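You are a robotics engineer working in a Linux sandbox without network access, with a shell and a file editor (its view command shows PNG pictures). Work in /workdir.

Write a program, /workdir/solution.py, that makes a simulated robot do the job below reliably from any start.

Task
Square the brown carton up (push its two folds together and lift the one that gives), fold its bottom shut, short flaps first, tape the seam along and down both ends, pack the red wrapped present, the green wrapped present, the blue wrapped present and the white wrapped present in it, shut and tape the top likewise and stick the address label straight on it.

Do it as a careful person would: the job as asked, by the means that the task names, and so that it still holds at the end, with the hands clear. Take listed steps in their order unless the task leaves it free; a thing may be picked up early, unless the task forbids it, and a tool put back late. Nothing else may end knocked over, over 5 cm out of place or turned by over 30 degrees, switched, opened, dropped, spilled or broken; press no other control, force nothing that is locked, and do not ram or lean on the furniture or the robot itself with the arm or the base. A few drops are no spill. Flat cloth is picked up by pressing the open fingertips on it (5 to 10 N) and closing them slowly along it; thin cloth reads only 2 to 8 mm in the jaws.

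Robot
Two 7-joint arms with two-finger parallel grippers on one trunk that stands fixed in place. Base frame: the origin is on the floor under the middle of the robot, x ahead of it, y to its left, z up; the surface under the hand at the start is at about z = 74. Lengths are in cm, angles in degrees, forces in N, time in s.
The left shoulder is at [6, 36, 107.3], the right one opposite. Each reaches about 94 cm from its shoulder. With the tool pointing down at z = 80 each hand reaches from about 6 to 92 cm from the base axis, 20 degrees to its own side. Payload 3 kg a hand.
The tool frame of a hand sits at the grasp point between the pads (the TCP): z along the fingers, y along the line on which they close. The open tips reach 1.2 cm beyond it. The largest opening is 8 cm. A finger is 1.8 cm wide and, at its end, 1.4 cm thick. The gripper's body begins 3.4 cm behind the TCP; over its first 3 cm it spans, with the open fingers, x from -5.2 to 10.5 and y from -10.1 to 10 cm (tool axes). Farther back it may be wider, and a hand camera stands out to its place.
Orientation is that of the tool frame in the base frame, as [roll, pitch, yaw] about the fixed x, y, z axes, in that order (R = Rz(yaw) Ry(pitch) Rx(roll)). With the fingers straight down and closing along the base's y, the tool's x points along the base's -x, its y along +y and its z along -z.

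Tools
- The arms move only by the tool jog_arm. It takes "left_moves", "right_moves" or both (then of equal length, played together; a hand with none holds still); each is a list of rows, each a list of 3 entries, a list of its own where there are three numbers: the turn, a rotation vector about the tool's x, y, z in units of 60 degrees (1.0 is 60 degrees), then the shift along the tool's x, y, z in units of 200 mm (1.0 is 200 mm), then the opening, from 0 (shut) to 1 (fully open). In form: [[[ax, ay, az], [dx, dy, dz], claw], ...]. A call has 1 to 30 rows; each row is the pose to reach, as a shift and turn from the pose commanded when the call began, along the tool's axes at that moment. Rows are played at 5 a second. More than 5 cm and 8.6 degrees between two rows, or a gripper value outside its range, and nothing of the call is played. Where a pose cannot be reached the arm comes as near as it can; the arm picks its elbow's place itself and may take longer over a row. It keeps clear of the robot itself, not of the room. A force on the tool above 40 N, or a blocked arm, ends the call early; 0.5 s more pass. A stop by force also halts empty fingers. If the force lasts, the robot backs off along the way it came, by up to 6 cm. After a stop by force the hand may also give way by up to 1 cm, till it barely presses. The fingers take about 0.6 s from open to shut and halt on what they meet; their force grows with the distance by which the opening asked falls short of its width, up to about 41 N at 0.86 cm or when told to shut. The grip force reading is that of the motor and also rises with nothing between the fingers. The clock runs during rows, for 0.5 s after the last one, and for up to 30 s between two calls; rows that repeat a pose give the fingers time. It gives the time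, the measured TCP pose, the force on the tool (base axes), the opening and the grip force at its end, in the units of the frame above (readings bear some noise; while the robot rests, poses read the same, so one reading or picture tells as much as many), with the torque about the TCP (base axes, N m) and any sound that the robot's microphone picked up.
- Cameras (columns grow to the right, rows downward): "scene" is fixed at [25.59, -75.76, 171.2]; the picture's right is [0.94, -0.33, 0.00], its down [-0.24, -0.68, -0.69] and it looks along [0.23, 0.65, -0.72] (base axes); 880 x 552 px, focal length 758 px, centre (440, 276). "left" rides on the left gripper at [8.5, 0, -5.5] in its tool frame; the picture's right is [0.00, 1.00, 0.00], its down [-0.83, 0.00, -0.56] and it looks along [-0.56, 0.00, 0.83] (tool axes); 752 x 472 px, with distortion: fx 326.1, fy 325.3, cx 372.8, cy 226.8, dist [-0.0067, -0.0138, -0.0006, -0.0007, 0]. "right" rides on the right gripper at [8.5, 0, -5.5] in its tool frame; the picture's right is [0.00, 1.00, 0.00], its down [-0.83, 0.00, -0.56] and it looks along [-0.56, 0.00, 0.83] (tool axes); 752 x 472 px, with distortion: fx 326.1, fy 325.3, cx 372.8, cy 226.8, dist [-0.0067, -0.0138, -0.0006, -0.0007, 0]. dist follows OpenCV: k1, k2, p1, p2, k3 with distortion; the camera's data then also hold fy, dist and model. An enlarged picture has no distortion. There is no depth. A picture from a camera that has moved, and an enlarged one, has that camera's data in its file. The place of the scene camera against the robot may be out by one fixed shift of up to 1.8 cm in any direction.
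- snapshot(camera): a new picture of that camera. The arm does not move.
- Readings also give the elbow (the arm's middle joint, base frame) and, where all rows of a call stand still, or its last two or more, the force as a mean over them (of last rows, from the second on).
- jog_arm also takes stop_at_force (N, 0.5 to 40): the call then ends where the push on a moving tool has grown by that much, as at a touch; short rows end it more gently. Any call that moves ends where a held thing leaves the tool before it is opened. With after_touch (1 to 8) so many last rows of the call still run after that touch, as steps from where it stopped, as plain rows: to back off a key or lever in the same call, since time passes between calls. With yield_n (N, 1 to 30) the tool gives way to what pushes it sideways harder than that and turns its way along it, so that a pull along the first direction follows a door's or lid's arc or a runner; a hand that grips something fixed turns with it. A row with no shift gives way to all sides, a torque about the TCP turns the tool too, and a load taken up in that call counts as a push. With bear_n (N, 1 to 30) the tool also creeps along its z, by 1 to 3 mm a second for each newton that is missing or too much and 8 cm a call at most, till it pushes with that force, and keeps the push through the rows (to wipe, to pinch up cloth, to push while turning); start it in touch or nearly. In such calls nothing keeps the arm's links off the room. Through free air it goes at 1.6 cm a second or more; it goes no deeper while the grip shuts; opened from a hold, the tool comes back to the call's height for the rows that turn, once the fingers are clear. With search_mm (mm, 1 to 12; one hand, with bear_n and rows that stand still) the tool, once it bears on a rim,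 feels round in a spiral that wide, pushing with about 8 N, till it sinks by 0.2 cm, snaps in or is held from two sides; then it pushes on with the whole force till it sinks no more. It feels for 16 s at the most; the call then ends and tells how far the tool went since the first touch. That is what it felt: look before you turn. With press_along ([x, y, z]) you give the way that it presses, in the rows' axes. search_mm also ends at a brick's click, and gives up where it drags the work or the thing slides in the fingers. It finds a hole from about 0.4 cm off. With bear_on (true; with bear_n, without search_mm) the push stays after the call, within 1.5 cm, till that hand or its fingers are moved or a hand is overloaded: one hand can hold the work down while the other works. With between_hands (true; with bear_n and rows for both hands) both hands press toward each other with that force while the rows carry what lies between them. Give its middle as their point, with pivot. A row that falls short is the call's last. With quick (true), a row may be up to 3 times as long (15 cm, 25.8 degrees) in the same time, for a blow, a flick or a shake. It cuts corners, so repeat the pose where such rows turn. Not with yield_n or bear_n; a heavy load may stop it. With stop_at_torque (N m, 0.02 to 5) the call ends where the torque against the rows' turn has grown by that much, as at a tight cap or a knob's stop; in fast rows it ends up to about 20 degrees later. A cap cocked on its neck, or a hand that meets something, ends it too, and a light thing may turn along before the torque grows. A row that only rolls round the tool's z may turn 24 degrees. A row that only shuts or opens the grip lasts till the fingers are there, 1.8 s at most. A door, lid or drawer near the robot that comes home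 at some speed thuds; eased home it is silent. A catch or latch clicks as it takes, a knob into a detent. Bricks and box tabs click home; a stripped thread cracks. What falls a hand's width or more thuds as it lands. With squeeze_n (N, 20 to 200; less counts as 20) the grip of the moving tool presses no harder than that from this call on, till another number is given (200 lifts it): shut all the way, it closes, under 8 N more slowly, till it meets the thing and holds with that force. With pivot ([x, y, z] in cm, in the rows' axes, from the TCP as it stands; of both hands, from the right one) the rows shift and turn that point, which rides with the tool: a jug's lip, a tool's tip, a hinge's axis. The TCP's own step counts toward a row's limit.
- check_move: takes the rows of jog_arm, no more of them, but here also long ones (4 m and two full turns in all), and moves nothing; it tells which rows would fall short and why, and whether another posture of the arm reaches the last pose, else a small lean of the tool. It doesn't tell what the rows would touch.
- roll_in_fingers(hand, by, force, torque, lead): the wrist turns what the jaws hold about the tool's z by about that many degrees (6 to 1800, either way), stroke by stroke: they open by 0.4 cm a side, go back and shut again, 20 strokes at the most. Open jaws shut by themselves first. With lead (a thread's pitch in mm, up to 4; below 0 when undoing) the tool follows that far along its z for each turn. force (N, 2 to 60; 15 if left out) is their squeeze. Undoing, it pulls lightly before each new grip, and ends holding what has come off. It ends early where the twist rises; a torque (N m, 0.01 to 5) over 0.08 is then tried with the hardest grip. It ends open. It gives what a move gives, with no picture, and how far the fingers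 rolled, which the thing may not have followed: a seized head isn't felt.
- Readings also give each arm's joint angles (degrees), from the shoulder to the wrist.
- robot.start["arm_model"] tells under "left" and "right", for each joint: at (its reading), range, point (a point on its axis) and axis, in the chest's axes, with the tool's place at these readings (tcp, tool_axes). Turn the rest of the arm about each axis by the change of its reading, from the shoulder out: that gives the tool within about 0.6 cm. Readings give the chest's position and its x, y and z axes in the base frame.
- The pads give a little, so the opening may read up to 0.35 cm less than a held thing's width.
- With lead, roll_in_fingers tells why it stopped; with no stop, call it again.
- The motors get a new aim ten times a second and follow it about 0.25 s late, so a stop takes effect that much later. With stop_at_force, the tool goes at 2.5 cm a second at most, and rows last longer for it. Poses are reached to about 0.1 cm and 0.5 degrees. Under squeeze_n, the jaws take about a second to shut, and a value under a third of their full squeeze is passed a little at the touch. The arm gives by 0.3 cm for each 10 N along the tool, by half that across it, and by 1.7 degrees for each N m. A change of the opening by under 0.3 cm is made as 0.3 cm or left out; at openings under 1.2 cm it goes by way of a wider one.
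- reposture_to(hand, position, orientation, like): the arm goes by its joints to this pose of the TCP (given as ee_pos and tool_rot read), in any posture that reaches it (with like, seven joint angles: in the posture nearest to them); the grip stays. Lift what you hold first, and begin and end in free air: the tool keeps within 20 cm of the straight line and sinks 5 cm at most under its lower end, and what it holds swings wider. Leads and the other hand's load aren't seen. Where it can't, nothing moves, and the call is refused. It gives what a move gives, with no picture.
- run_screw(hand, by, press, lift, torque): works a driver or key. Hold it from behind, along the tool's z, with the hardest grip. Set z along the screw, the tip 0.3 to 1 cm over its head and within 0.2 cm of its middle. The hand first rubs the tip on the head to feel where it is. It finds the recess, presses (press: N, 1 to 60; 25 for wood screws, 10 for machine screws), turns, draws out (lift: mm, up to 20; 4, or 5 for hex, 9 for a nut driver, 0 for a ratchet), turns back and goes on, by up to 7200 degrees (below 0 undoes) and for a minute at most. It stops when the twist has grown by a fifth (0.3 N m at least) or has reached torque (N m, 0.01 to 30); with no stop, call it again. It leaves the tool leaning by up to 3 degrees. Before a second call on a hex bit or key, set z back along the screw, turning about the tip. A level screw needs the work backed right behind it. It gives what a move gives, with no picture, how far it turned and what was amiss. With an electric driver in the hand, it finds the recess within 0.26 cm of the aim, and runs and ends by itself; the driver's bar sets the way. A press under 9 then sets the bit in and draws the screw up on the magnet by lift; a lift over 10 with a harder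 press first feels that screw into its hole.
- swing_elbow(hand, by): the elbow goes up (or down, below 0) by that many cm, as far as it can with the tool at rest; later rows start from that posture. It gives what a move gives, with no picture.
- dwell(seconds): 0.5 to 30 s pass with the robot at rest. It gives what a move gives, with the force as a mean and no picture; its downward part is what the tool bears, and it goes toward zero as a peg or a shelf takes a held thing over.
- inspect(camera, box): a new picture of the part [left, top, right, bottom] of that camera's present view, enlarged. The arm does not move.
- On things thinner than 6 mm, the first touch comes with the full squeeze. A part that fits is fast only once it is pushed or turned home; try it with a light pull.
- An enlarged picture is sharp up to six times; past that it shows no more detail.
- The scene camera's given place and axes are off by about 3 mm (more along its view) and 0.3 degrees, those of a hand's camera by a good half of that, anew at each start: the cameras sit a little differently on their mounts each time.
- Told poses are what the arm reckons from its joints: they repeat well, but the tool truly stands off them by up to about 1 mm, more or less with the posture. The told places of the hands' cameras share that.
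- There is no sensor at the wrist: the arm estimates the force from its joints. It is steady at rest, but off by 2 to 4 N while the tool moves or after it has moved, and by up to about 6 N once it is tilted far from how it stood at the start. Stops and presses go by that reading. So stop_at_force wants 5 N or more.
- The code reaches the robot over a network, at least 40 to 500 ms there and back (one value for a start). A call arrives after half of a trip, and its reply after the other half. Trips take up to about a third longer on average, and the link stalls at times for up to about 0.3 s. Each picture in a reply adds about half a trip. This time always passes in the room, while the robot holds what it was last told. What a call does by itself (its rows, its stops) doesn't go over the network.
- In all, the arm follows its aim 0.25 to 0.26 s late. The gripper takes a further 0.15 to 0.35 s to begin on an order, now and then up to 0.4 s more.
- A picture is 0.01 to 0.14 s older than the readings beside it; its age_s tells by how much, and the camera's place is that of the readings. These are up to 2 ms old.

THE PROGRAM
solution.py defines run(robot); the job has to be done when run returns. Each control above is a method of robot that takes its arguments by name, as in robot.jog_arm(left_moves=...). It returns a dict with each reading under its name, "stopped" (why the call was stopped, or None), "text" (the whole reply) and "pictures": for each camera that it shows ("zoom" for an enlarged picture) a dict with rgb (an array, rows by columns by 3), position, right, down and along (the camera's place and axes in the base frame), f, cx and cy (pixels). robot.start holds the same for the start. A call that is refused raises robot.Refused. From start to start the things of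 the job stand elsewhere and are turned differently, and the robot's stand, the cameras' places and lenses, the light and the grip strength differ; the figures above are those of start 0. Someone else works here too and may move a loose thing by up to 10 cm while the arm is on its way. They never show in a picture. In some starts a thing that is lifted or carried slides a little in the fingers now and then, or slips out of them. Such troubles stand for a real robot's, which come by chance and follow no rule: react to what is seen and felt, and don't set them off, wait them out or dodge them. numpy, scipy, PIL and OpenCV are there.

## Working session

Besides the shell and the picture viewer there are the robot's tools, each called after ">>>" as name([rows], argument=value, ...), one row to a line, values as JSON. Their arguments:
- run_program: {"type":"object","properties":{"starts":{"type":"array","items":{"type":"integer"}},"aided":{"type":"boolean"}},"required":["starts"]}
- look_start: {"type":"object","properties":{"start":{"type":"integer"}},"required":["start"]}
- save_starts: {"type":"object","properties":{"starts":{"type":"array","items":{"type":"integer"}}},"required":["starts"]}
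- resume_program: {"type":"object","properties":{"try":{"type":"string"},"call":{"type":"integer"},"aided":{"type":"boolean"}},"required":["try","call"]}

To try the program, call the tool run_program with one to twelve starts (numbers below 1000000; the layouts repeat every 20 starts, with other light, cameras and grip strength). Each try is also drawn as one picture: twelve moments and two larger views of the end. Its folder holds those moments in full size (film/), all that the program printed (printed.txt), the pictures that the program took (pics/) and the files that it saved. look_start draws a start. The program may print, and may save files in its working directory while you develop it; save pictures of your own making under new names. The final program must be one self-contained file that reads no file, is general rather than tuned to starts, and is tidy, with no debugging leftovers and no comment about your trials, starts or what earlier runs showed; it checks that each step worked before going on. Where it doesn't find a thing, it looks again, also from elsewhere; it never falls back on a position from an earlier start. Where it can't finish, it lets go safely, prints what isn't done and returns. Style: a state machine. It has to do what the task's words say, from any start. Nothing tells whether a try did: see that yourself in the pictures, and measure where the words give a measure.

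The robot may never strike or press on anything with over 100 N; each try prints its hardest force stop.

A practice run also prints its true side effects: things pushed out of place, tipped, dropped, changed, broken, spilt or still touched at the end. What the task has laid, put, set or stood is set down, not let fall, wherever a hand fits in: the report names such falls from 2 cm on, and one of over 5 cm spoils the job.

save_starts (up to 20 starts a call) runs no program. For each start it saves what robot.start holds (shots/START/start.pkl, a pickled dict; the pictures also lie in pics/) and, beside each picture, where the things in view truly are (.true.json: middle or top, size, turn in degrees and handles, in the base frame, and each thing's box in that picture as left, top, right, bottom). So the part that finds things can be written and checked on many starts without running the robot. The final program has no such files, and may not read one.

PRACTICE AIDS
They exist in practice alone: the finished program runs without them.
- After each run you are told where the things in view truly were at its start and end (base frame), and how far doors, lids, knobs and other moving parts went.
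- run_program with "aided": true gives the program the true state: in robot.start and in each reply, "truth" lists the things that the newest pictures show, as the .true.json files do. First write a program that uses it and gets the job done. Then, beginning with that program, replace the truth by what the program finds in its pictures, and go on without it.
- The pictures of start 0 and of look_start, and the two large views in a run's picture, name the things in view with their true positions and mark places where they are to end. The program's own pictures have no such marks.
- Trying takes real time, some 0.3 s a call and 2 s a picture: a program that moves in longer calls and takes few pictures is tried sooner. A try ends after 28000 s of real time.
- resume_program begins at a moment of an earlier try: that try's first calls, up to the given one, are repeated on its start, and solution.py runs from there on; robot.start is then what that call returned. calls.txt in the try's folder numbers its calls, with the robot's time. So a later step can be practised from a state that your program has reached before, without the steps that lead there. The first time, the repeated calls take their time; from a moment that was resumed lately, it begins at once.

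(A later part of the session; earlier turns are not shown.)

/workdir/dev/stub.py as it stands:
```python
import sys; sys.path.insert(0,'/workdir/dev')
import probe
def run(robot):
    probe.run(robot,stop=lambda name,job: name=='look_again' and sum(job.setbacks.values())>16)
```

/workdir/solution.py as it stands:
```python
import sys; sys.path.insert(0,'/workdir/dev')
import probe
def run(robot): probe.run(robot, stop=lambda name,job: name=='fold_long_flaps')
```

>>> resume_program(try="085_start330", call=49, aided=true)

```text
start 330: the program ran to its end; ended at 193 s after 51 calls; force stops 1, the hardest at 40 N; side effects: none; picture: runs/086_start330/film.png
truly, at the start (base frame, cm): brown carton middle [61.5, -6.0, 74.2], turned -90.0 degrees; wrapped present middle [60.8, 24.4, 76.5], turned -83.0 degrees; brown carton inside top [57.0, -6.0, 81.8], turned -90.0 degrees; wrapped present middle [61.4, 14.4, 76.7], turned -90.0 degrees; wrapped present middle [52.4, 23.8, 76.2], turned -88.0 degrees; wrapped present middle [53.0, 13.8, 76.4], turned -81.0 degrees; address label middle [75.4, 19.5, 81.5], turned -90.0 degrees; brown carton back wall middle [61.5, -21.0, 75.1], turned to 178.0 degrees (shut 90.0, open 0.0); brown carton back bottom flap middle [52.6, -21.0, 75.1], turned to 0.0 degrees (shut 90.0, open 0.0); brown carton back top flap middle [70.4, -21.0, 75.1], turned to 0.0 degrees (shut 90.0, open 0.0); brown carton left wall middle [61.5, -2.5, 74.8], turned to 2.0 degrees (shut 90.0, open 0.0); brown carton right wall middle [61.5, -24.5, 74.4], turned to 2.0 degrees (shut 90.0, open 0.0); brown carton front bottom flap middle [52.6, -6.0, 74.2], turned to 0.0 degrees (shut 90.0, open 0.0); brown carton front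 top flap middle [70.4, -6.0, 74.2], turned to 0.0 degrees (shut 90.0, open 0.0); brown carton left bottom flap middle [53.0, -2.5, 74.8], turned to 0.0 degrees (shut 90.0, open 0.0); brown carton right bottom flap middle [53.0, -24.5, 74.4], turned to -0.0 degrees (shut 90.0, open 0.0)
truly, at the end (base frame, cm): brown carton middle [47.0, -14.0, 86.6], turned -88.0 degrees; wrapped present middle [60.8, 24.4, 76.5], turned -83.0 degrees; brown carton inside top [54.7, -13.7, 91.1], turned -88.0 degrees; wrapped present middle [61.4, 14.6, 76.7], turned -93.0 degrees; wrapped present middle [52.4, 23.8, 76.2], turned -88.0 degrees; wrapped present middle [53.2, 15.5, 76.4], turned -94.0 degrees; address label middle [75.4, 19.5, 81.5], turned -90.0 degrees; brown carton front bottom flap middle [47.1, -14.0, 95.5], turned to 0.2 degrees (shut 90.0, open 0.0); brown carton left bottom flap middle [54.4, -6.1, 93.1], turned to 61.6 degrees (shut 90.0, open 0.0); brown carton right bottom flap middle [55.1, -21.8, 93.2], turned to 61.0 degrees (shut 90.0, open 0.0); brown carton back bottom flap middle [62.4, -14.0, 95.5], turned to -0.0 degrees (shut 90.0, open 0.0); brown carton left wall middle [54.4, -2.8, 86.6], turned to 88.2 degrees (shut 90.0, open 0.0); brown carton right wall middle [55.1, -25.1, 86.6], turned to 88.2 degrees (shut 90.0, open 0.0); brown carton back wall middle [62.4, -14.0, 86.6], turned to 91.8 degrees (shut 90.0, open 0.0); brown carton left top flap middle [54.4, -2.7, 78.2], turned to -0.7 degrees (shut 90.0, open 0.0); brown carton right top flap middle [55.0, -25.1, 78.2], turned to 0.4 degrees (shut 90.0, open 0.0)
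truly, parts that move: brown carton back wall turns from 90 (shut) to 0 (open) degrees: 178 at the start, 45.8 to 178 on the way, 91.8 at the end; brown carton back bottom flap turns from 90 (shut) to 0 (open) degrees: 0 at the start, -14.7 to 0.2 on the way, -0 at the end; brown carton back top flap turns from 90 (shut) to 0 (open) degrees: 0 at the start, 0 to 0 on the way, 0 at the end; brown carton left wall turns from 90 (shut) to 0 (open) degrees: 2 at the start, 2 to 134.2 on the way, 88.2 at the end; brown carton right wall turns from 90 (shut) to 0 (open) degrees: 2 at the start, 2 to 134.2 on the way, 88.2 at the end; brown carton front bottom flap turns from 90 (shut) to 0 (open) degrees: 0 at the start, 0 to 0.2 on the way, 0.2 at the end; brown carton front top flap turns from 90 (shut) to 0 (open) degrees: 0 at the start, 0 to 0.2 on the way, 0.1 at the end; brown carton left bottom flap turns from 90 (shut) to 0 (open) degrees: 0 at the start, 0 to 120.8 on the way, 61.6 at the end
stand_up: the carton stood on its short wall
```

```bash
cd /workdir; cat runs/086_start330/brief.txt | cut -c1-200; grep -n "tip_onto" runs/086_start330/log.txt | cut -c1-220; grep -c thud runs/086_start330/log.txt; cp dev/stub.py solution.py
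```

```text
>stand_up #49 t90 
 #54 find_lying_carton  NONE [53.6,-9.8,84.8]-94.0 th72
 #54 find_lying_carton  [53.0,-20.7,84.4,71.2] [53.6,-9.8,84.8]-94.0 th72
TROUBLE #59 stand_up the carton stood on its short wall
>look_again #61 t116 
>stand_up #61 t116 
 #65 find_lying_carton  [54.4,-1.7,-94.1,59.0] [54.3,-1.7,74.6]-94.0 th60
 #78 carton [49.4,-10.8,90.5] z91 sh19 L[0,1] S[2,0] m0.86 | err [0.1,-0.2,0.0] 0.5 th74 [0,-1,0,0]
>fold_short_flaps #78 t149 
 #89 carton [54.8,-13.8,90.5] z91 sh19 L[0,1] S[3,0] m0.84 | err [0.0,-0.3,0.0] 0.5 th74 [0,0,0,0]
 #100 carton [55.1,-13.8,92.0] z91 sh5 L[0,2] S[63,63] m0.88 | err [0.2,-0.4,0.0] 0.0 th88 [0,0,62,61]
>fold_long_flaps #100 t192 
END #100 t192 real229 elbow34/54 margin(31, 'rJ4#95') done1
9:#55 t99  tip_onto_long_wall:1481 stand_up:1453 | l[48.4,14.1,113.9] F[-1,3,-2] o8.0 g0 q[-3,-17,27,124,8,70,-44] | r[51.0,-26.2,107.7] F[0,-2,1] o5.44 g0 q[22,-19,-15,140,20,53,-81]
10:#56 t101  tip_onto_long_wall:1481 stand_up:1453 | l[48.4,23.5,114.0] F[0,2,3] o8.0 g0 q[-7,-22,20,130,8,71,-55] | r[52.4,-26.8,98.6] F[0,-2,2] o3.96 g0 q[27,-7,-25,142,45,48,-114]
11:#57 t102  tip_onto_long_wall:1481 stand_up:1453 | l[48.4,23.4,113.9] F[-1,1,1] o8.0 g0 q[-7,-22,20,130,8,71,-55] | r[52.4,-26.9,96.0] F[0,-2,2] o3.96 g0 q[28,-3,-25,142,49,47,-119]
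12:#58 t106  tip_onto_long_wall:1482 stand_up:1453 | r[52.8,-22.7,90.9] F[1,-1,2] o3.96 g0 q[30,6,-21,141,61,42,-125]
13:#59 t111  tip_onto_long_wall:1482 stand_up:1453 | r[53.6,-13.9,90.9] F[0,-2,2] o3.96 g0 q[35,9,-15,136,66,37,-119]
0
```

View /workdir/runs/086_start330/film.png

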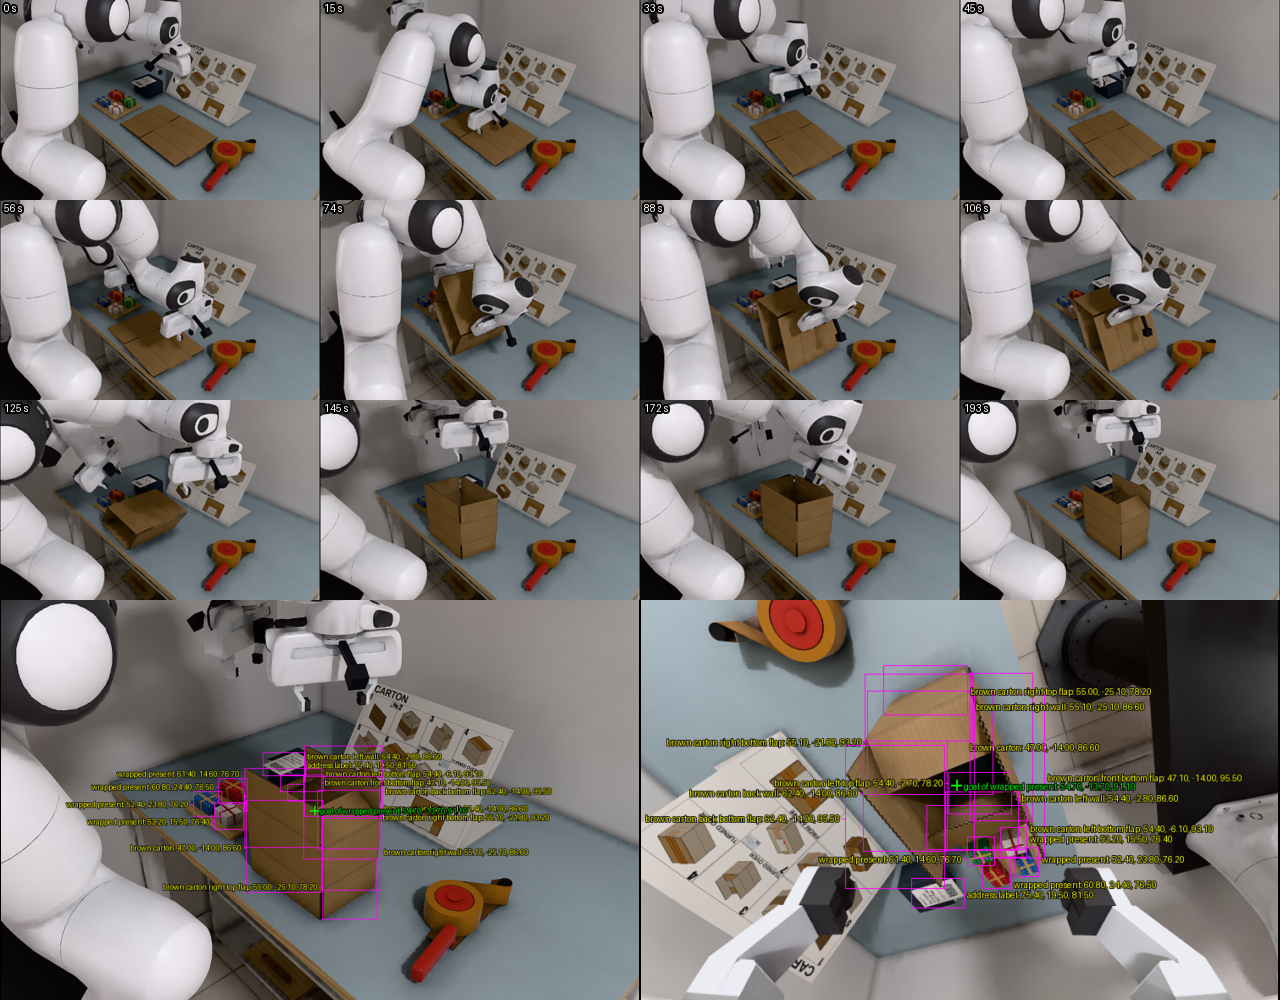

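>>> resume_program(try="085_start341", call=343, aided=true)

```text
start 341: the program ran to its end; ended at 1280 s after 259 calls; force stops 0; side effects: none; picture: runs/087_start341/film.png
truly, at the start (base frame, cm): brown carton middle [53.0, -2.3, 74.2], turned -99.0 degrees; wrapped present middle [45.2, 17.6, 76.5], turned 143.0 degrees; brown carton inside top [48.6, -1.6, 81.8], turned -99.0 degrees; wrapped present middle [37.6, 24.0, 76.7], turned 136.0 degrees; wrapped present middle [50.6, 24.0, 76.2], turned 138.0 degrees; wrapped present middle [43.0, 30.4, 76.4], turned 145.0 degrees; address label middle [64.3, 25.5, 81.5], turned -106.0 degrees; present board middle [44.1, 24.0, 74.4], turned 140.0 degrees; label feeder middle [66.8, 24.8, 77.7], turned -106.0 degrees; brown carton back bottom flap middle [41.9, -15.7, 75.1], turned to 0.0 degrees (shut 90.0, open 0.0); brown carton front bottom flap middle [44.3, -0.9, 74.2], turned to 0.0 degrees (shut 90.0, open 0.0); brown carton left bottom flap middle [45.2, 2.5, 74.8], turned to 0.0 degrees (shut 90.0, open 0.0); brown carton right bottom flap middle [41.7, -19.2, 74.4], turned to -0.0 degrees (shut 90.0, open 0.0); brown carton back wall middle [50.6, -17.1, 75.1], turned to 178.0 degrees (shut 90.0, open 0.0); brown carton left wall middle [53.6, 1.1, 74.8], turned to 2.0 degrees (shut 90.0, open 0.0); brown carton right wall middle [50.0, -20.6, 74.4], turned to 2.0 degrees (shut 90.0, open 0.0)
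truly, at the end (base frame, cm): brown carton middle [37.2, -2.5, 79.2], turned 42.0 degrees; wrapped present middle [45.4, -10.4, 79.1], turned 131.0 degrees; wrapped present middle [40.5, -5.0, 79.7], turned 131.0 degrees; address label middle [64.3, 25.5, 81.5], turned -106.0 degrees; brown carton back top flap middle [46.2, -11.8, 87.3], turned to 39.2 degrees (shut 90.0, open 0.0); brown carton right top flap middle [48.0, -3.2, 84.0], turned to 88.1 degrees (shut 90.0, open 0.0); red tape gun middle [55.5, -13.1, 78.6], turned 60.0 degrees; brown carton back wall middle [47.8, -13.6, 79.2], turned to 91.9 degrees (shut 90.0, open 0.0); brown carton right wall middle [50.8, -0.5, 79.2], turned to 88.1 degrees (shut 90.0, open 0.0); brown carton front top flap middle [38.8, -4.3, 87.3], turned to 39.1 degrees (shut 90.0, open 0.0); brown carton left top flap middle [36.9, -12.9, 84.0], turned to 88.1 degrees (shut 90.0, open 0.0); brown carton back bottom flap middle [45.3, -10.7, 74.2], turned to 90.0 degrees (shut 90.0, open 0.0); brown carton left wall middle [34.2, -15.5, 79.2], turned to 88.1 degrees (shut 90.0, open 0.0); brown carton left bottom flap middle [36.9, -12.9, 74.5], turned to 89.7 degrees (shut 90.0, open 0.0); carton leaflet middle [85.1, -5.6, 87.3], turned -84.0 degrees; present board middle [44.1, 24.0, 74.4], turned 140.0 degrees
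truly, parts that move: brown carton back bottom flap turns from 90 (shut) to 0 (open) degrees: 0 at the start, -12.6 to 90.3 on the way, 90 at the end; brown carton front bottom flap turns from 90 (shut) to 0 (open) degrees: 0 at the start, -1.8 to 90.3 on the way, 90 at the end; brown carton left bottom flap turns from 90 (shut) to 0 (open) degrees: 0 at the start, 0 to 117.9 on the way, 89.7 at the end; brown carton right bottom flap turns from 90 (shut) to 0 (open) degrees: -0 at the start, -0 to 120.7 on the way, 89.7 at the end; brown carton back wall turns from 90 (shut) to 0 (open) degrees: 178 at the start, 45 to 178 on the way, 91.9 at the end; brown carton left wall turns from 90 (shut) to 0 (open) degrees: 2 at the start, 2 to 135 on the way, 88.1 at the end; brown carton right wall turns from 90 (shut) to 0 (open) degrees: 2 at the start, 2 to 135 on the way, 88.1 at the end; brown carton back top flap turns from 90 (shut) to 0 (open) degrees: 0 at the start, -124.6 to 90.3 on the way, 39.2 at the end
fetch_gun: the tape gun had to be moved
fetch_gun: the tape gun had to be moved
fetch_gun: the tape gun had to be moved
fetch_gun: the tape gun had to be moved
fetch_gun: the tape gun had to be moved
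fetch_gun: the tape gun had to be moved
fetch_gun: the tape gun had to be moved
fetch_gun: the tape gun had to be moved
fetch_gun: the tape gun had to be moved
Not done: tape the top, put the tape gun back, stick the label on
```

```bash
cd /workdir; cat runs/087_start341/brief.txt | cut -c1-200; grep -n "pull_gun\|lay_gun" runs/087_start341/log.txt | grep -v come_over | cut -c1-200 | sed 's/q\[[^]]*\]//g' | head -20
```

```text
>fetch_gun #343 t768 
 #365 fallen [54.4,-34.1,78.3] x[1.0,-0.02,0.09] z[-0.02,-1.0,-0.07] true ([54.0, -34.2, 78.6], -2.0, 90) [351, 358, 365] 2s
TROUBLE #369 fetch_gun the tape gun had to be moved
>look_again #371 t823 
>fetch_gun #371 t823 
 #395 fallen [54.6,-27.7,78.1] x[0.95,0.31,0.09] z[0.31,-0.95,-0.05] true ([54.3, -27.8, 78.6], 18.0, 90) [381, 388, 395] 1s
TROUBLE #399 fetch_gun the tape gun had to be moved
>look_again #401 t880 
>fetch_gun #401 t880 
 #426 fallen [52.6,-21.2,78.6] x[0.8,0.58,0.13] z[0.58,-0.81,0.02] true ([52.6, -21.3, 78.6], 35.0, 90) [412, 419, 426] 1s
TROUBLE #430 fetch_gun the tape gun had to be moved
>look_again #432 t940 
>fetch_gun #432 t940 
 #456 fallen [56.7,-26.6,78.1] x[0.95,0.29,0.1] z[0.29,-0.95,-0.07] true ([56.4, -26.7, 78.6], 16.0, 90) [442, 449, 456] 2s
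TROUBLE #460 fetch_gun the tape gun had to be moved
>look_again #462 t997 
>fetch_gun #462 t997 
 #487 fallen [55.0,-20.1,78.6] x[0.82,0.55,0.15] z[0.55,-0.83,0.04] true ([54.9, -20.2, 78.6], 34.0, 90) [473, 480, 487] 2s
TROUBLE #491 fetch_gun the tape gun had to be moved
>look_again #493 t1056 
>fetch_gun #493 t1056 
 #517 fallen [59.0,-25.7,78.2] x[0.95,0.29,0.12] z[0.3,-0.96,-0.0] true ([58.8, -25.6, 78.6], 18.0, 90) [503, 510, 517] 2s
TROUBLE #521 fetch_gun the tape gun had to be moved
>look_again #523 t1115 
>fetch_gun #523 t1115 
 #544 fallen [57.9,-18.9,77.7] x[0.77,0.63,0.11] z[0.64,-0.77,-0.06] true ([57.3, -19.2, 78.6], 38.0, 90) [534, 539, 544] 2s
TROUBLE #548 fetch_gun the tape gun had to be moved
>look_again #550 t1171 
>fetch_gun #550 t1171 
 #570 fallen [62.1,-24.4,78.0] x[0.92,0.39,0.08] z[0.4,-0.92,-0.04] true ([61.8, -24.4, 78.6], 23.0, 90) [560, 565, 570] 3s
TROUBLE #574 fetch_gun the tape gun had to be moved
>look_again #576 t1224 
>fetch_gun #576 t1224 
 #596 fallen [59.8,-18.3,78.4] x[0.72,0.68,0.14] z[0.68,-0.73,0.02] true ([59.8, -18.3, 78.6], 44.0, 90) [586, 591, 596] 2s
TROUBLE #600 fetch_gun the tape gun had to be moved
END #602 t1280 real905 elbow39/54 margin(18, 'rJ4#356') done8
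27:#368 t814  pull_gun:1666 fetch_gun:1643 | r[57.9,-34.2,86.6] F[-1,-1,1] o0.0 g20  stopped in row 15 (right hand): the force on the tool changed by as much as was asked; the comm
28:#369 t818  pull_gun:1668 fetch_gun:1643 | r[58.2,-26.3,86.5] F[-1,-2,14] o0.0 g19 
61:#398 t871  pull_gun:1666 fetch_gun:1643 | r[57.9,-26.8,86.6] F[-2,0,0] o0.0 g20  stopped in row 15 (right hand): the force on the tool changed by as much as was asked; the
62:#399 t875  pull_gun:1668 fetch_gun:1643 | r[55.6,-19.3,86.5] F[0,-3,14] o0.0 g20 
96:#429 t931  pull_gun:1666 fetch_gun:1643 | r[55.5,-19.1,86.6] F[0,1,0] o0.0 g20  stopped in row 18 (right hand): the force on the tool changed by as much as was asked; the c
97:#430 t935  pull_gun:1668 fetch_gun:1643 | r[60.3,-25.6,86.5] F[-4,2,15] o0.0 g20 
130:#459 t988  pull_gun:1666 fetch_gun:1643 | r[60.1,-25.8,86.6] F[0,0,0] o0.0 g20  stopped in row 15 (right hand): the force on the tool changed by as much as was asked; the
131:#460 t992  pull_gun:1668 fetch_gun:1643 | r[57.9,-18.1,86.5] F[0,-3,15] o0.0 g20 
165:#490 t1048  pull_gun:1666 fetch_gun:1643 | r[57.9,-18.3,86.6] F[1,0,1] o0.0 g19  stopped in row 18 (right hand): the force on the tool changed by as much as was asked; the
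166:#491 t1052  pull_gun:1668 fetch_gun:1643 | r[62.4,-24.7,86.5] F[-4,1,16] o0.0 g20 
199:#520 t1106  pull_gun:1666 fetch_gun:1643 | r[62.3,-24.9,86.6] F[0,0,1] o0.0 g20  stopped in row 15 (right hand): the force on the tool changed by as much as was asked; th
200:#521 t1110  pull_gun:1668 fetch_gun:1643 | r[60.1,-17.3,86.6] F[1,-3,15] o0.0 g19 
230:#547 t1162  pull_gun:1666 fetch_gun:1643 | r[60.8,-16.7,86.6] F[0,0,0] o0.0 g19  stopped in row 13 (right hand): the force on the tool changed by as much as was asked; the 
231:#548 t1166  pull_gun:1668 fetch_gun:1643 | r[65.9,-22.8,86.5] F[-4,3,15] o0.0 g20 
260:#573 t1216  pull_gun:1666 fetch_gun:1643 | r[65.3,-22.9,86.6] F[-1,0,0] o0.0 g20  stopped in row 14 (right hand): the force on the tool changed by as much as was asked; t
261:#574 t1220  pull_gun:1668 fetch_gun:1643 | r[62.3,-15.7,86.5] F[-2,-2,14] o0.0 g20 
290:#599 t1271  pull_gun:1666 fetch_gun:1643 | r[62.3,-16.0,86.5] F[0,0,0] o0.0 g19  stopped in row 18 (right hand): the force on the tool changed by as much as was asked; the 
291:#600 t1275  pull_gun:1668 fetch_gun:1643 | r[57.1,-10.1,86.5] F[4,-1,14] o0.0 g20 
```

View /workdir/runs/087_start341/film.png

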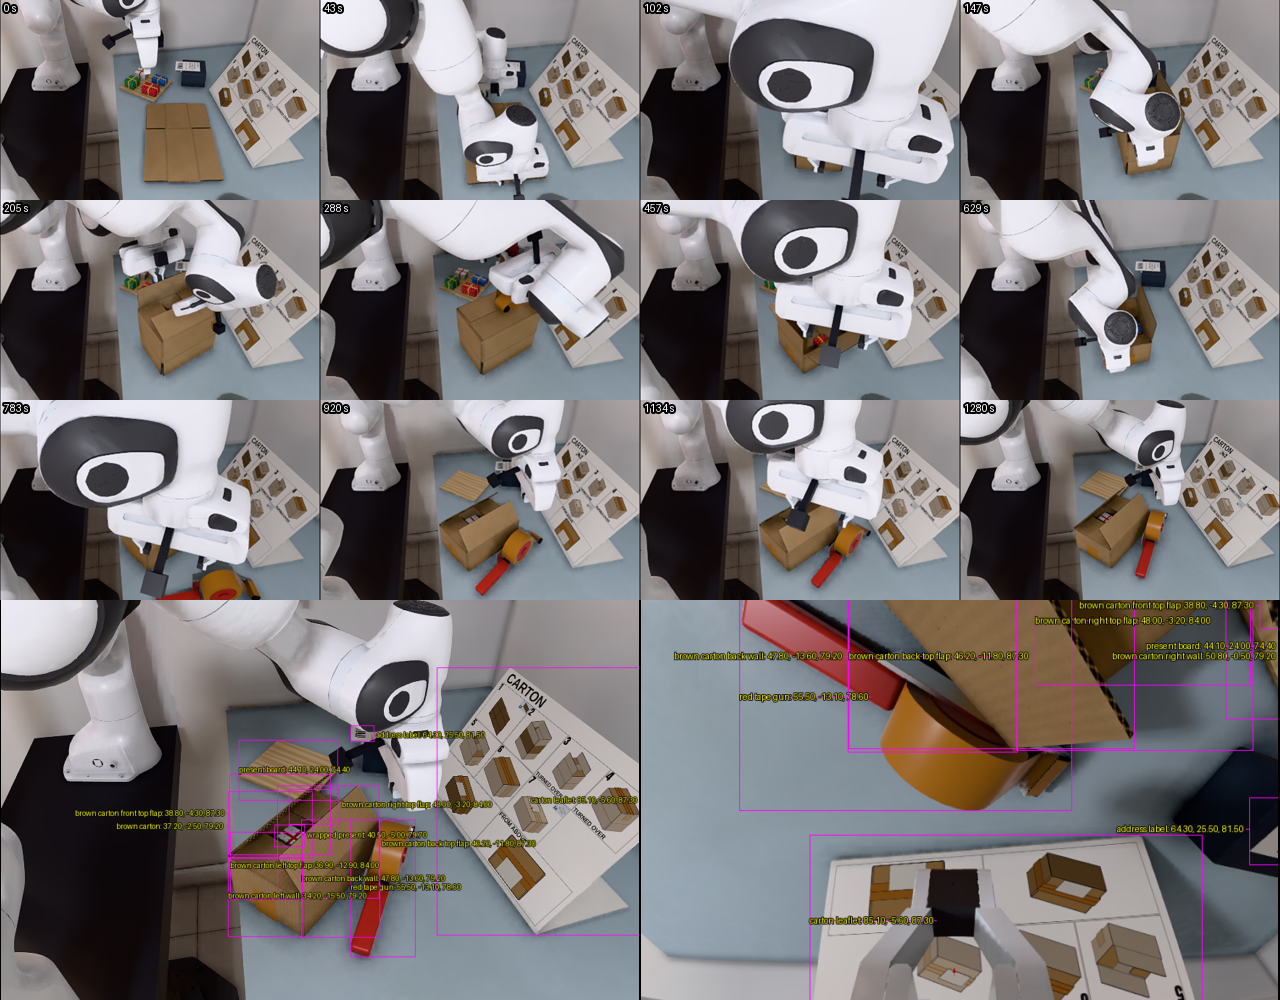

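```bash
cd /workdir; for f in $(grep -l "fallen .*, \(8[0-9]\|9[0-9]\))" runs/*/brief.txt); do echo "== $f"; grep -h "fallen \|TROUBLE.*fetch" $f | grep -v "had to be moved" | cut -c1-140 | head -5; done | head -60; cat dev/simfetch.py | head -80
```

```text
== runs/062_start128/brief.txt
 #194 fallen [50.1,-51.1,76.8] x[0.89,0.46,0.02] z[-0.0,-0.05,1.0] true ([50.3, -51.2, 76.9], 27.0, 0) [190, 192, 194] 2s
 #260 fallen NONE true ([59.8, -26.8, 102.5], -57.0, 89) [256, 258, 260] 0s
TROUBLE #260 fetch_gun the tape gun was not found
== runs/062_start134/brief.txt
 #162 fallen [82.6,-25.7,78.7] x[-0.84,0.4,0.37] z[-0.45,-0.89,-0.04] true ([82.7, -25.9, 78.9], 154.0, 90) [158, 160, 162] 1s
TROUBLE #164 fetch_gun stopped in row 22 (right hand): the force on the tool passed its limit at 99 N (the readings are from after the stop)
 #175 fallen [82.6,-25.8,78.7] x[-0.83,0.41,0.38] z[-0.45,-0.89,-0.02] true ([82.7, -25.9, 78.9], 154.0, 90) [171, 173, 175] 1s
TROUBLE #177 fetch_gun stopped in row 22 (right hand): the force on the tool passed its limit at 150 N (the readings are from after the stop
 #188 fallen [82.5,-25.7,78.8] x[-0.83,0.41,0.38] z[-0.45,-0.89,-0.02] true ([82.7, -25.9, 78.9], 154.0, 90) [184, 186, 188] 1s
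== runs/065_start161/brief.txt
 #341 fallen [51.2,-36.5,78.4] x[0.82,0.44,0.37] z[-0.47,0.88,-0.02] true ([51.1, -36.6, 78.9], 27.0, 90) [337, 339, 341] 2s
TROUBLE #346 fetch_gun stopped in row 6 (right hand): the force on the tool passed its limit at 43 N (the readings are from after the stop)
 #357 fallen [52.3,-38.3,78.6] x[0.84,0.4,0.35] z[-0.43,0.9,0.0] true ([52.2, -38.4, 78.9], 26.0, 90) [353, 355, 357] 2s
 #374 fallen [54.4,-42.8,76.5] x[0.99,0.14,0.02] z[-0.02,0.04,1.0] true ([54.2, -42.8, 76.9], 8.0, 0) [370, 372, 374] 2s
 #427 fallen NONE true ([28.8, -23.5, 97.2], 11.0, 93) [423, 425, 427] 2s
== runs/065_start166/brief.txt
 #402 fallen [56.7,-36.6,82.3] x[-0.01,-0.97,-0.26] z[1.0,-0.01,-0.0] true ([56.9, -35.9, 81.5], -90.0, 90) [398, 400, 402] 2s
 #419 fallen [64.3,-36.1,82.1] x[-0.02,-0.9,-0.43] z[0.98,0.06,-0.17] true ([64.9, -35.7, 81.7], -90.0, 90) [415, 417, 419] 2s
 #435 fallen [63.3,-38.3,76.8] x[-0.05,-1.0,0.02] z[0.0,0.02,1.0] true ([63.1, -38.0, 76.9], -93.0, 0) [431, 433, 435] 2s
 #451 fallen [68.0,-46.8,76.9] x[-0.04,-1.0,0.01] z[-0.02,0.01,1.0] true ([67.8, -46.4, 76.9], -93.0, 0) [447, 449, 451] 2s
 #455 fallen [68.0,-46.8,76.9] x[-0.04,-1.0,0.01] z[-0.02,0.01,1.0] true ([67.8, -46.4, 76.9], -93.0, 0) [447, 449, 451, 455] 0s
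== runs/082_start311/brief.txt
 #21 fallen [62.0,-19.8,79.0] x[-0.82,-0.43,0.38] z[0.51,-0.85,0.12] true ([62.2, -19.7, 78.9], -150.0, 90) [7, 14, 21] 2s
TROUBLE #21 fetch_gun the tape gun is out of reach
 #55 fallen [61.9,-19.8,79.1] x[-0.82,-0.43,0.38] z[0.5,-0.85,0.13] true ([62.2, -19.7, 78.9], -150.0, 90) [31, 42, 55] 2s
TROUBLE #55 fetch_gun the tape gun is out of reach
 #80 fallen [62.0,-19.7,78.6] x[-0.83,-0.44,0.35] z[0.49,-0.87,0.06] true ([62.2, -19.7, 78.9], -150.0, 90) [66, 73, 80] 2s
== runs/083_start311/brief.txt
 #21 fallen [62.2,-19.5,79.2] x[-0.82,-0.4,0.42] z[0.5,-0.85,0.15] true ([62.2, -19.7, 78.9], -150.0, 90) [7, 14, 21] 2s
 #52 fallen [65.4,-25.6,76.4] x[-0.55,-0.83,0.07] z[-0.12,-0.0,-0.99] true ([65.3, -25.5, 76.7], -123.0, 176) [38, 45, 52] 2s
 #83 fallen [67.8,-29.3,76.4] x[-0.41,-0.91,-0.02] z[-0.07,0.05,-1.0] true ([67.6, -29.3, 76.9], -115.0, 180) [69, 76, 83] 2s
 #114 fallen [58.1,-40.6,76.1] x[-0.42,-0.9,0.13] z[-0.06,-0.12,-0.99] true ([57.9, -40.3, 76.7], -115.0, 176) [100, 107, 114] 2s
 #145 fallen [56.3,-42.3,76.2] x[-0.41,-0.91,0.07] z[-0.07,-0.05,-1.0] true ([56.0, -42.2, 76.7], -115.0, 176) [131, 138, 145] 2s
== runs/085_start335/brief.txt
 #155 fallen [66.2,-19.1,78.6] x[-0.79,-0.51,0.34] z[0.53,-0.85,-0.04] true ([66.5, -18.9, 79.0], -146.0, 90) [145, 150, 155] 2s
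 #178 fallen [67.8,-22.6,76.2] x[-0.69,-0.73,0.01] z[-0.16,0.14,-0.98] true ([67.9, -23.0, 76.7], -132.0, 176) [170, 174, 178] 3s
 #208 fallen [56.1,-31.5,76.2] x[-0.67,-0.74,0.06] z[-0.12,0.03,-0.99] true ([56.3, -31.7, 76.7], -131.0, 176) [200, 204, 208] 2s
 #212 fallen [56.2,-31.5,76.2] x[-0.67,-0.74,0.06] z[-0.05,-0.03,-1.0] true ([56.3, -31.7, 76.7], -131.0, 176) [200, 204, 208, 212] 0s
 #239 fallen [57.0,-34.9,76.5] x[1.0,0.08,0.02] z[-0.02,0.02,1.0] true ([56.9, -35.1, 76.9], 4.0, 0) [231, 235, 239] 3s
== runs/087_start341/brief.txt
 #365 fallen [54.4,-34.1,78.3] x[1.0,-0.02,0.09] z[-0.02,-1.0,-0.07] true ([54.0, -34.2, 78.6], -2.0, 90) [351, 358, 365] 2s
 #395 fallen [54.6,-27.7,78.1] x[0.95,0.31,0.09] z[0.31,-0.95,-0.05] true ([54.3, -27.8, 78.6], 18.0, 90) [381, 388, 395] 1s
 #426 fallen [52.6,-21.2,78.6] x[0.8,0.58,0.13] z[0.58,-0.81,0.02] true ([52.6, -21.3, 78.6], 35.0, 90) [412, 419, 426] 1s
 #456 fallen [56.7,-26.6,78.1] x[0.95,0.29,0.1] z[0.29,-0.95,-0.07] true ([56.4, -26.7, 78.6], 16.0, 90) [442, 449, 456] 2s
 #487 fallen [55.0,-20.1,78.6] x[0.82,0.55,0.15] z[0.55,-0.83,0.04] true ([54.9, -20.2, 78.6], 34.0, 90) [473, 480, 487] 2s
"""Kinematic play-through of the gun recovery from random flat poses."""
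import sys,glob,pickle,time; sys.path.insert(0,'/workdir/dev')
from main import *
import main as M
class Done(BaseException): pass
def states():
    out={}
    for f in sorted(glob.glob('/workdir/runs/0[78]*/state_*.pkl')):
        run=f.split('/')[-2]; lay=int(run.split('start')[1])%20
        if ('>tape #%s '%f.split('_')[-2]) not in open(f.rsplit('/',1)[0]+'/brief.txt').read(): continue
        d=pickle.load(open(f,'rb'))
        if d['state']=='tape' and d['job']['carton']: out[lay,d['job']['carton'].frame.p[2]>88]=d['job']
    return out
def play(jd,gun):
    job=Job.__new__(Job); job.__dict__.update(jd); job.scene=copy(job.scene); job.scene.gun=None; log=[]; st={'gun':gun}
    job.see_fallen_gun=lambda: (st['gun'],[])
    def lay(gun,views,lean,twist):
        home=job.scene.gun_home; log.append('L'); st['gun']=level(max(home.p[0],55),home.p[1],-15 if twist else home.yaw,GUN_Z)
    job.lay_gun_back=lay
    class A:
        aim={RIGHT:Pose()} if False else {}
        def move(s,right=None,**k):
            if 'bear_n' in k:
                way=right[-1].p-right[0].p; st['gun']=st['gun'].moved(way); log.append('P%.0f'%np.linalg.norm(way))
            else: s.aim[RIGHT]=right[-1] if isinstance(right,list) else right
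            return 'stop_at_force' in k and k['stop_at_force']==7
    job.arms=A()
    for i in range(9):
        try: job.fetch_gun(); return True,log
        except Trouble as e:
            if 'moved' not in str(e): return False,log+[str(e)]
        if log[-1]=='P0': return False,log
    return False,log
if __name__=='__main__':
    S=states(); print(len(S)); rng=np.random.default_rng(int(sys.argv[1])); t0=time.time(); n=bad=0; steps=[]
    while time.time()-t0<float(sys.argv[2]):
        key=list(S)[rng.integers(len(S))]; jd=S[key]; sc=jd['scene']; c=jd['carton']
        p=c.frame@vec(rng.uniform(-20,20),rng.uniform(-38,-10),0); flip=rng.random()<0.5
        gun=level(*p[:2],rng.normal(-10,70),GUN_Z)@Pose([0,0,0],rot(X,180*flip))
        pts=cloud(gun_solids(gun)); others=copy(sc); others.gun=None
        if others.crowding(pts,c,0.1)>0 or (gun@vec(3,0,0))[0]<sc.edge+2: continue
        ok,log=play(jd,gun); n+=1; bad+=not ok; steps.append(len(log))
        if not ok: print(key,'gun',np.round(gun.p[:2]),round(gun.yaw),'flip' if flip else 'up','home',np.round(sc.gun_home.p[:2]),round(sc.gun_home.yaw),'carton',np.round(c.frame.p[:2]),'leaf',np.round(sc.leaflet.p[:2]),log,flush=True)
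    print(n,bad,np.bincount(steps))
```

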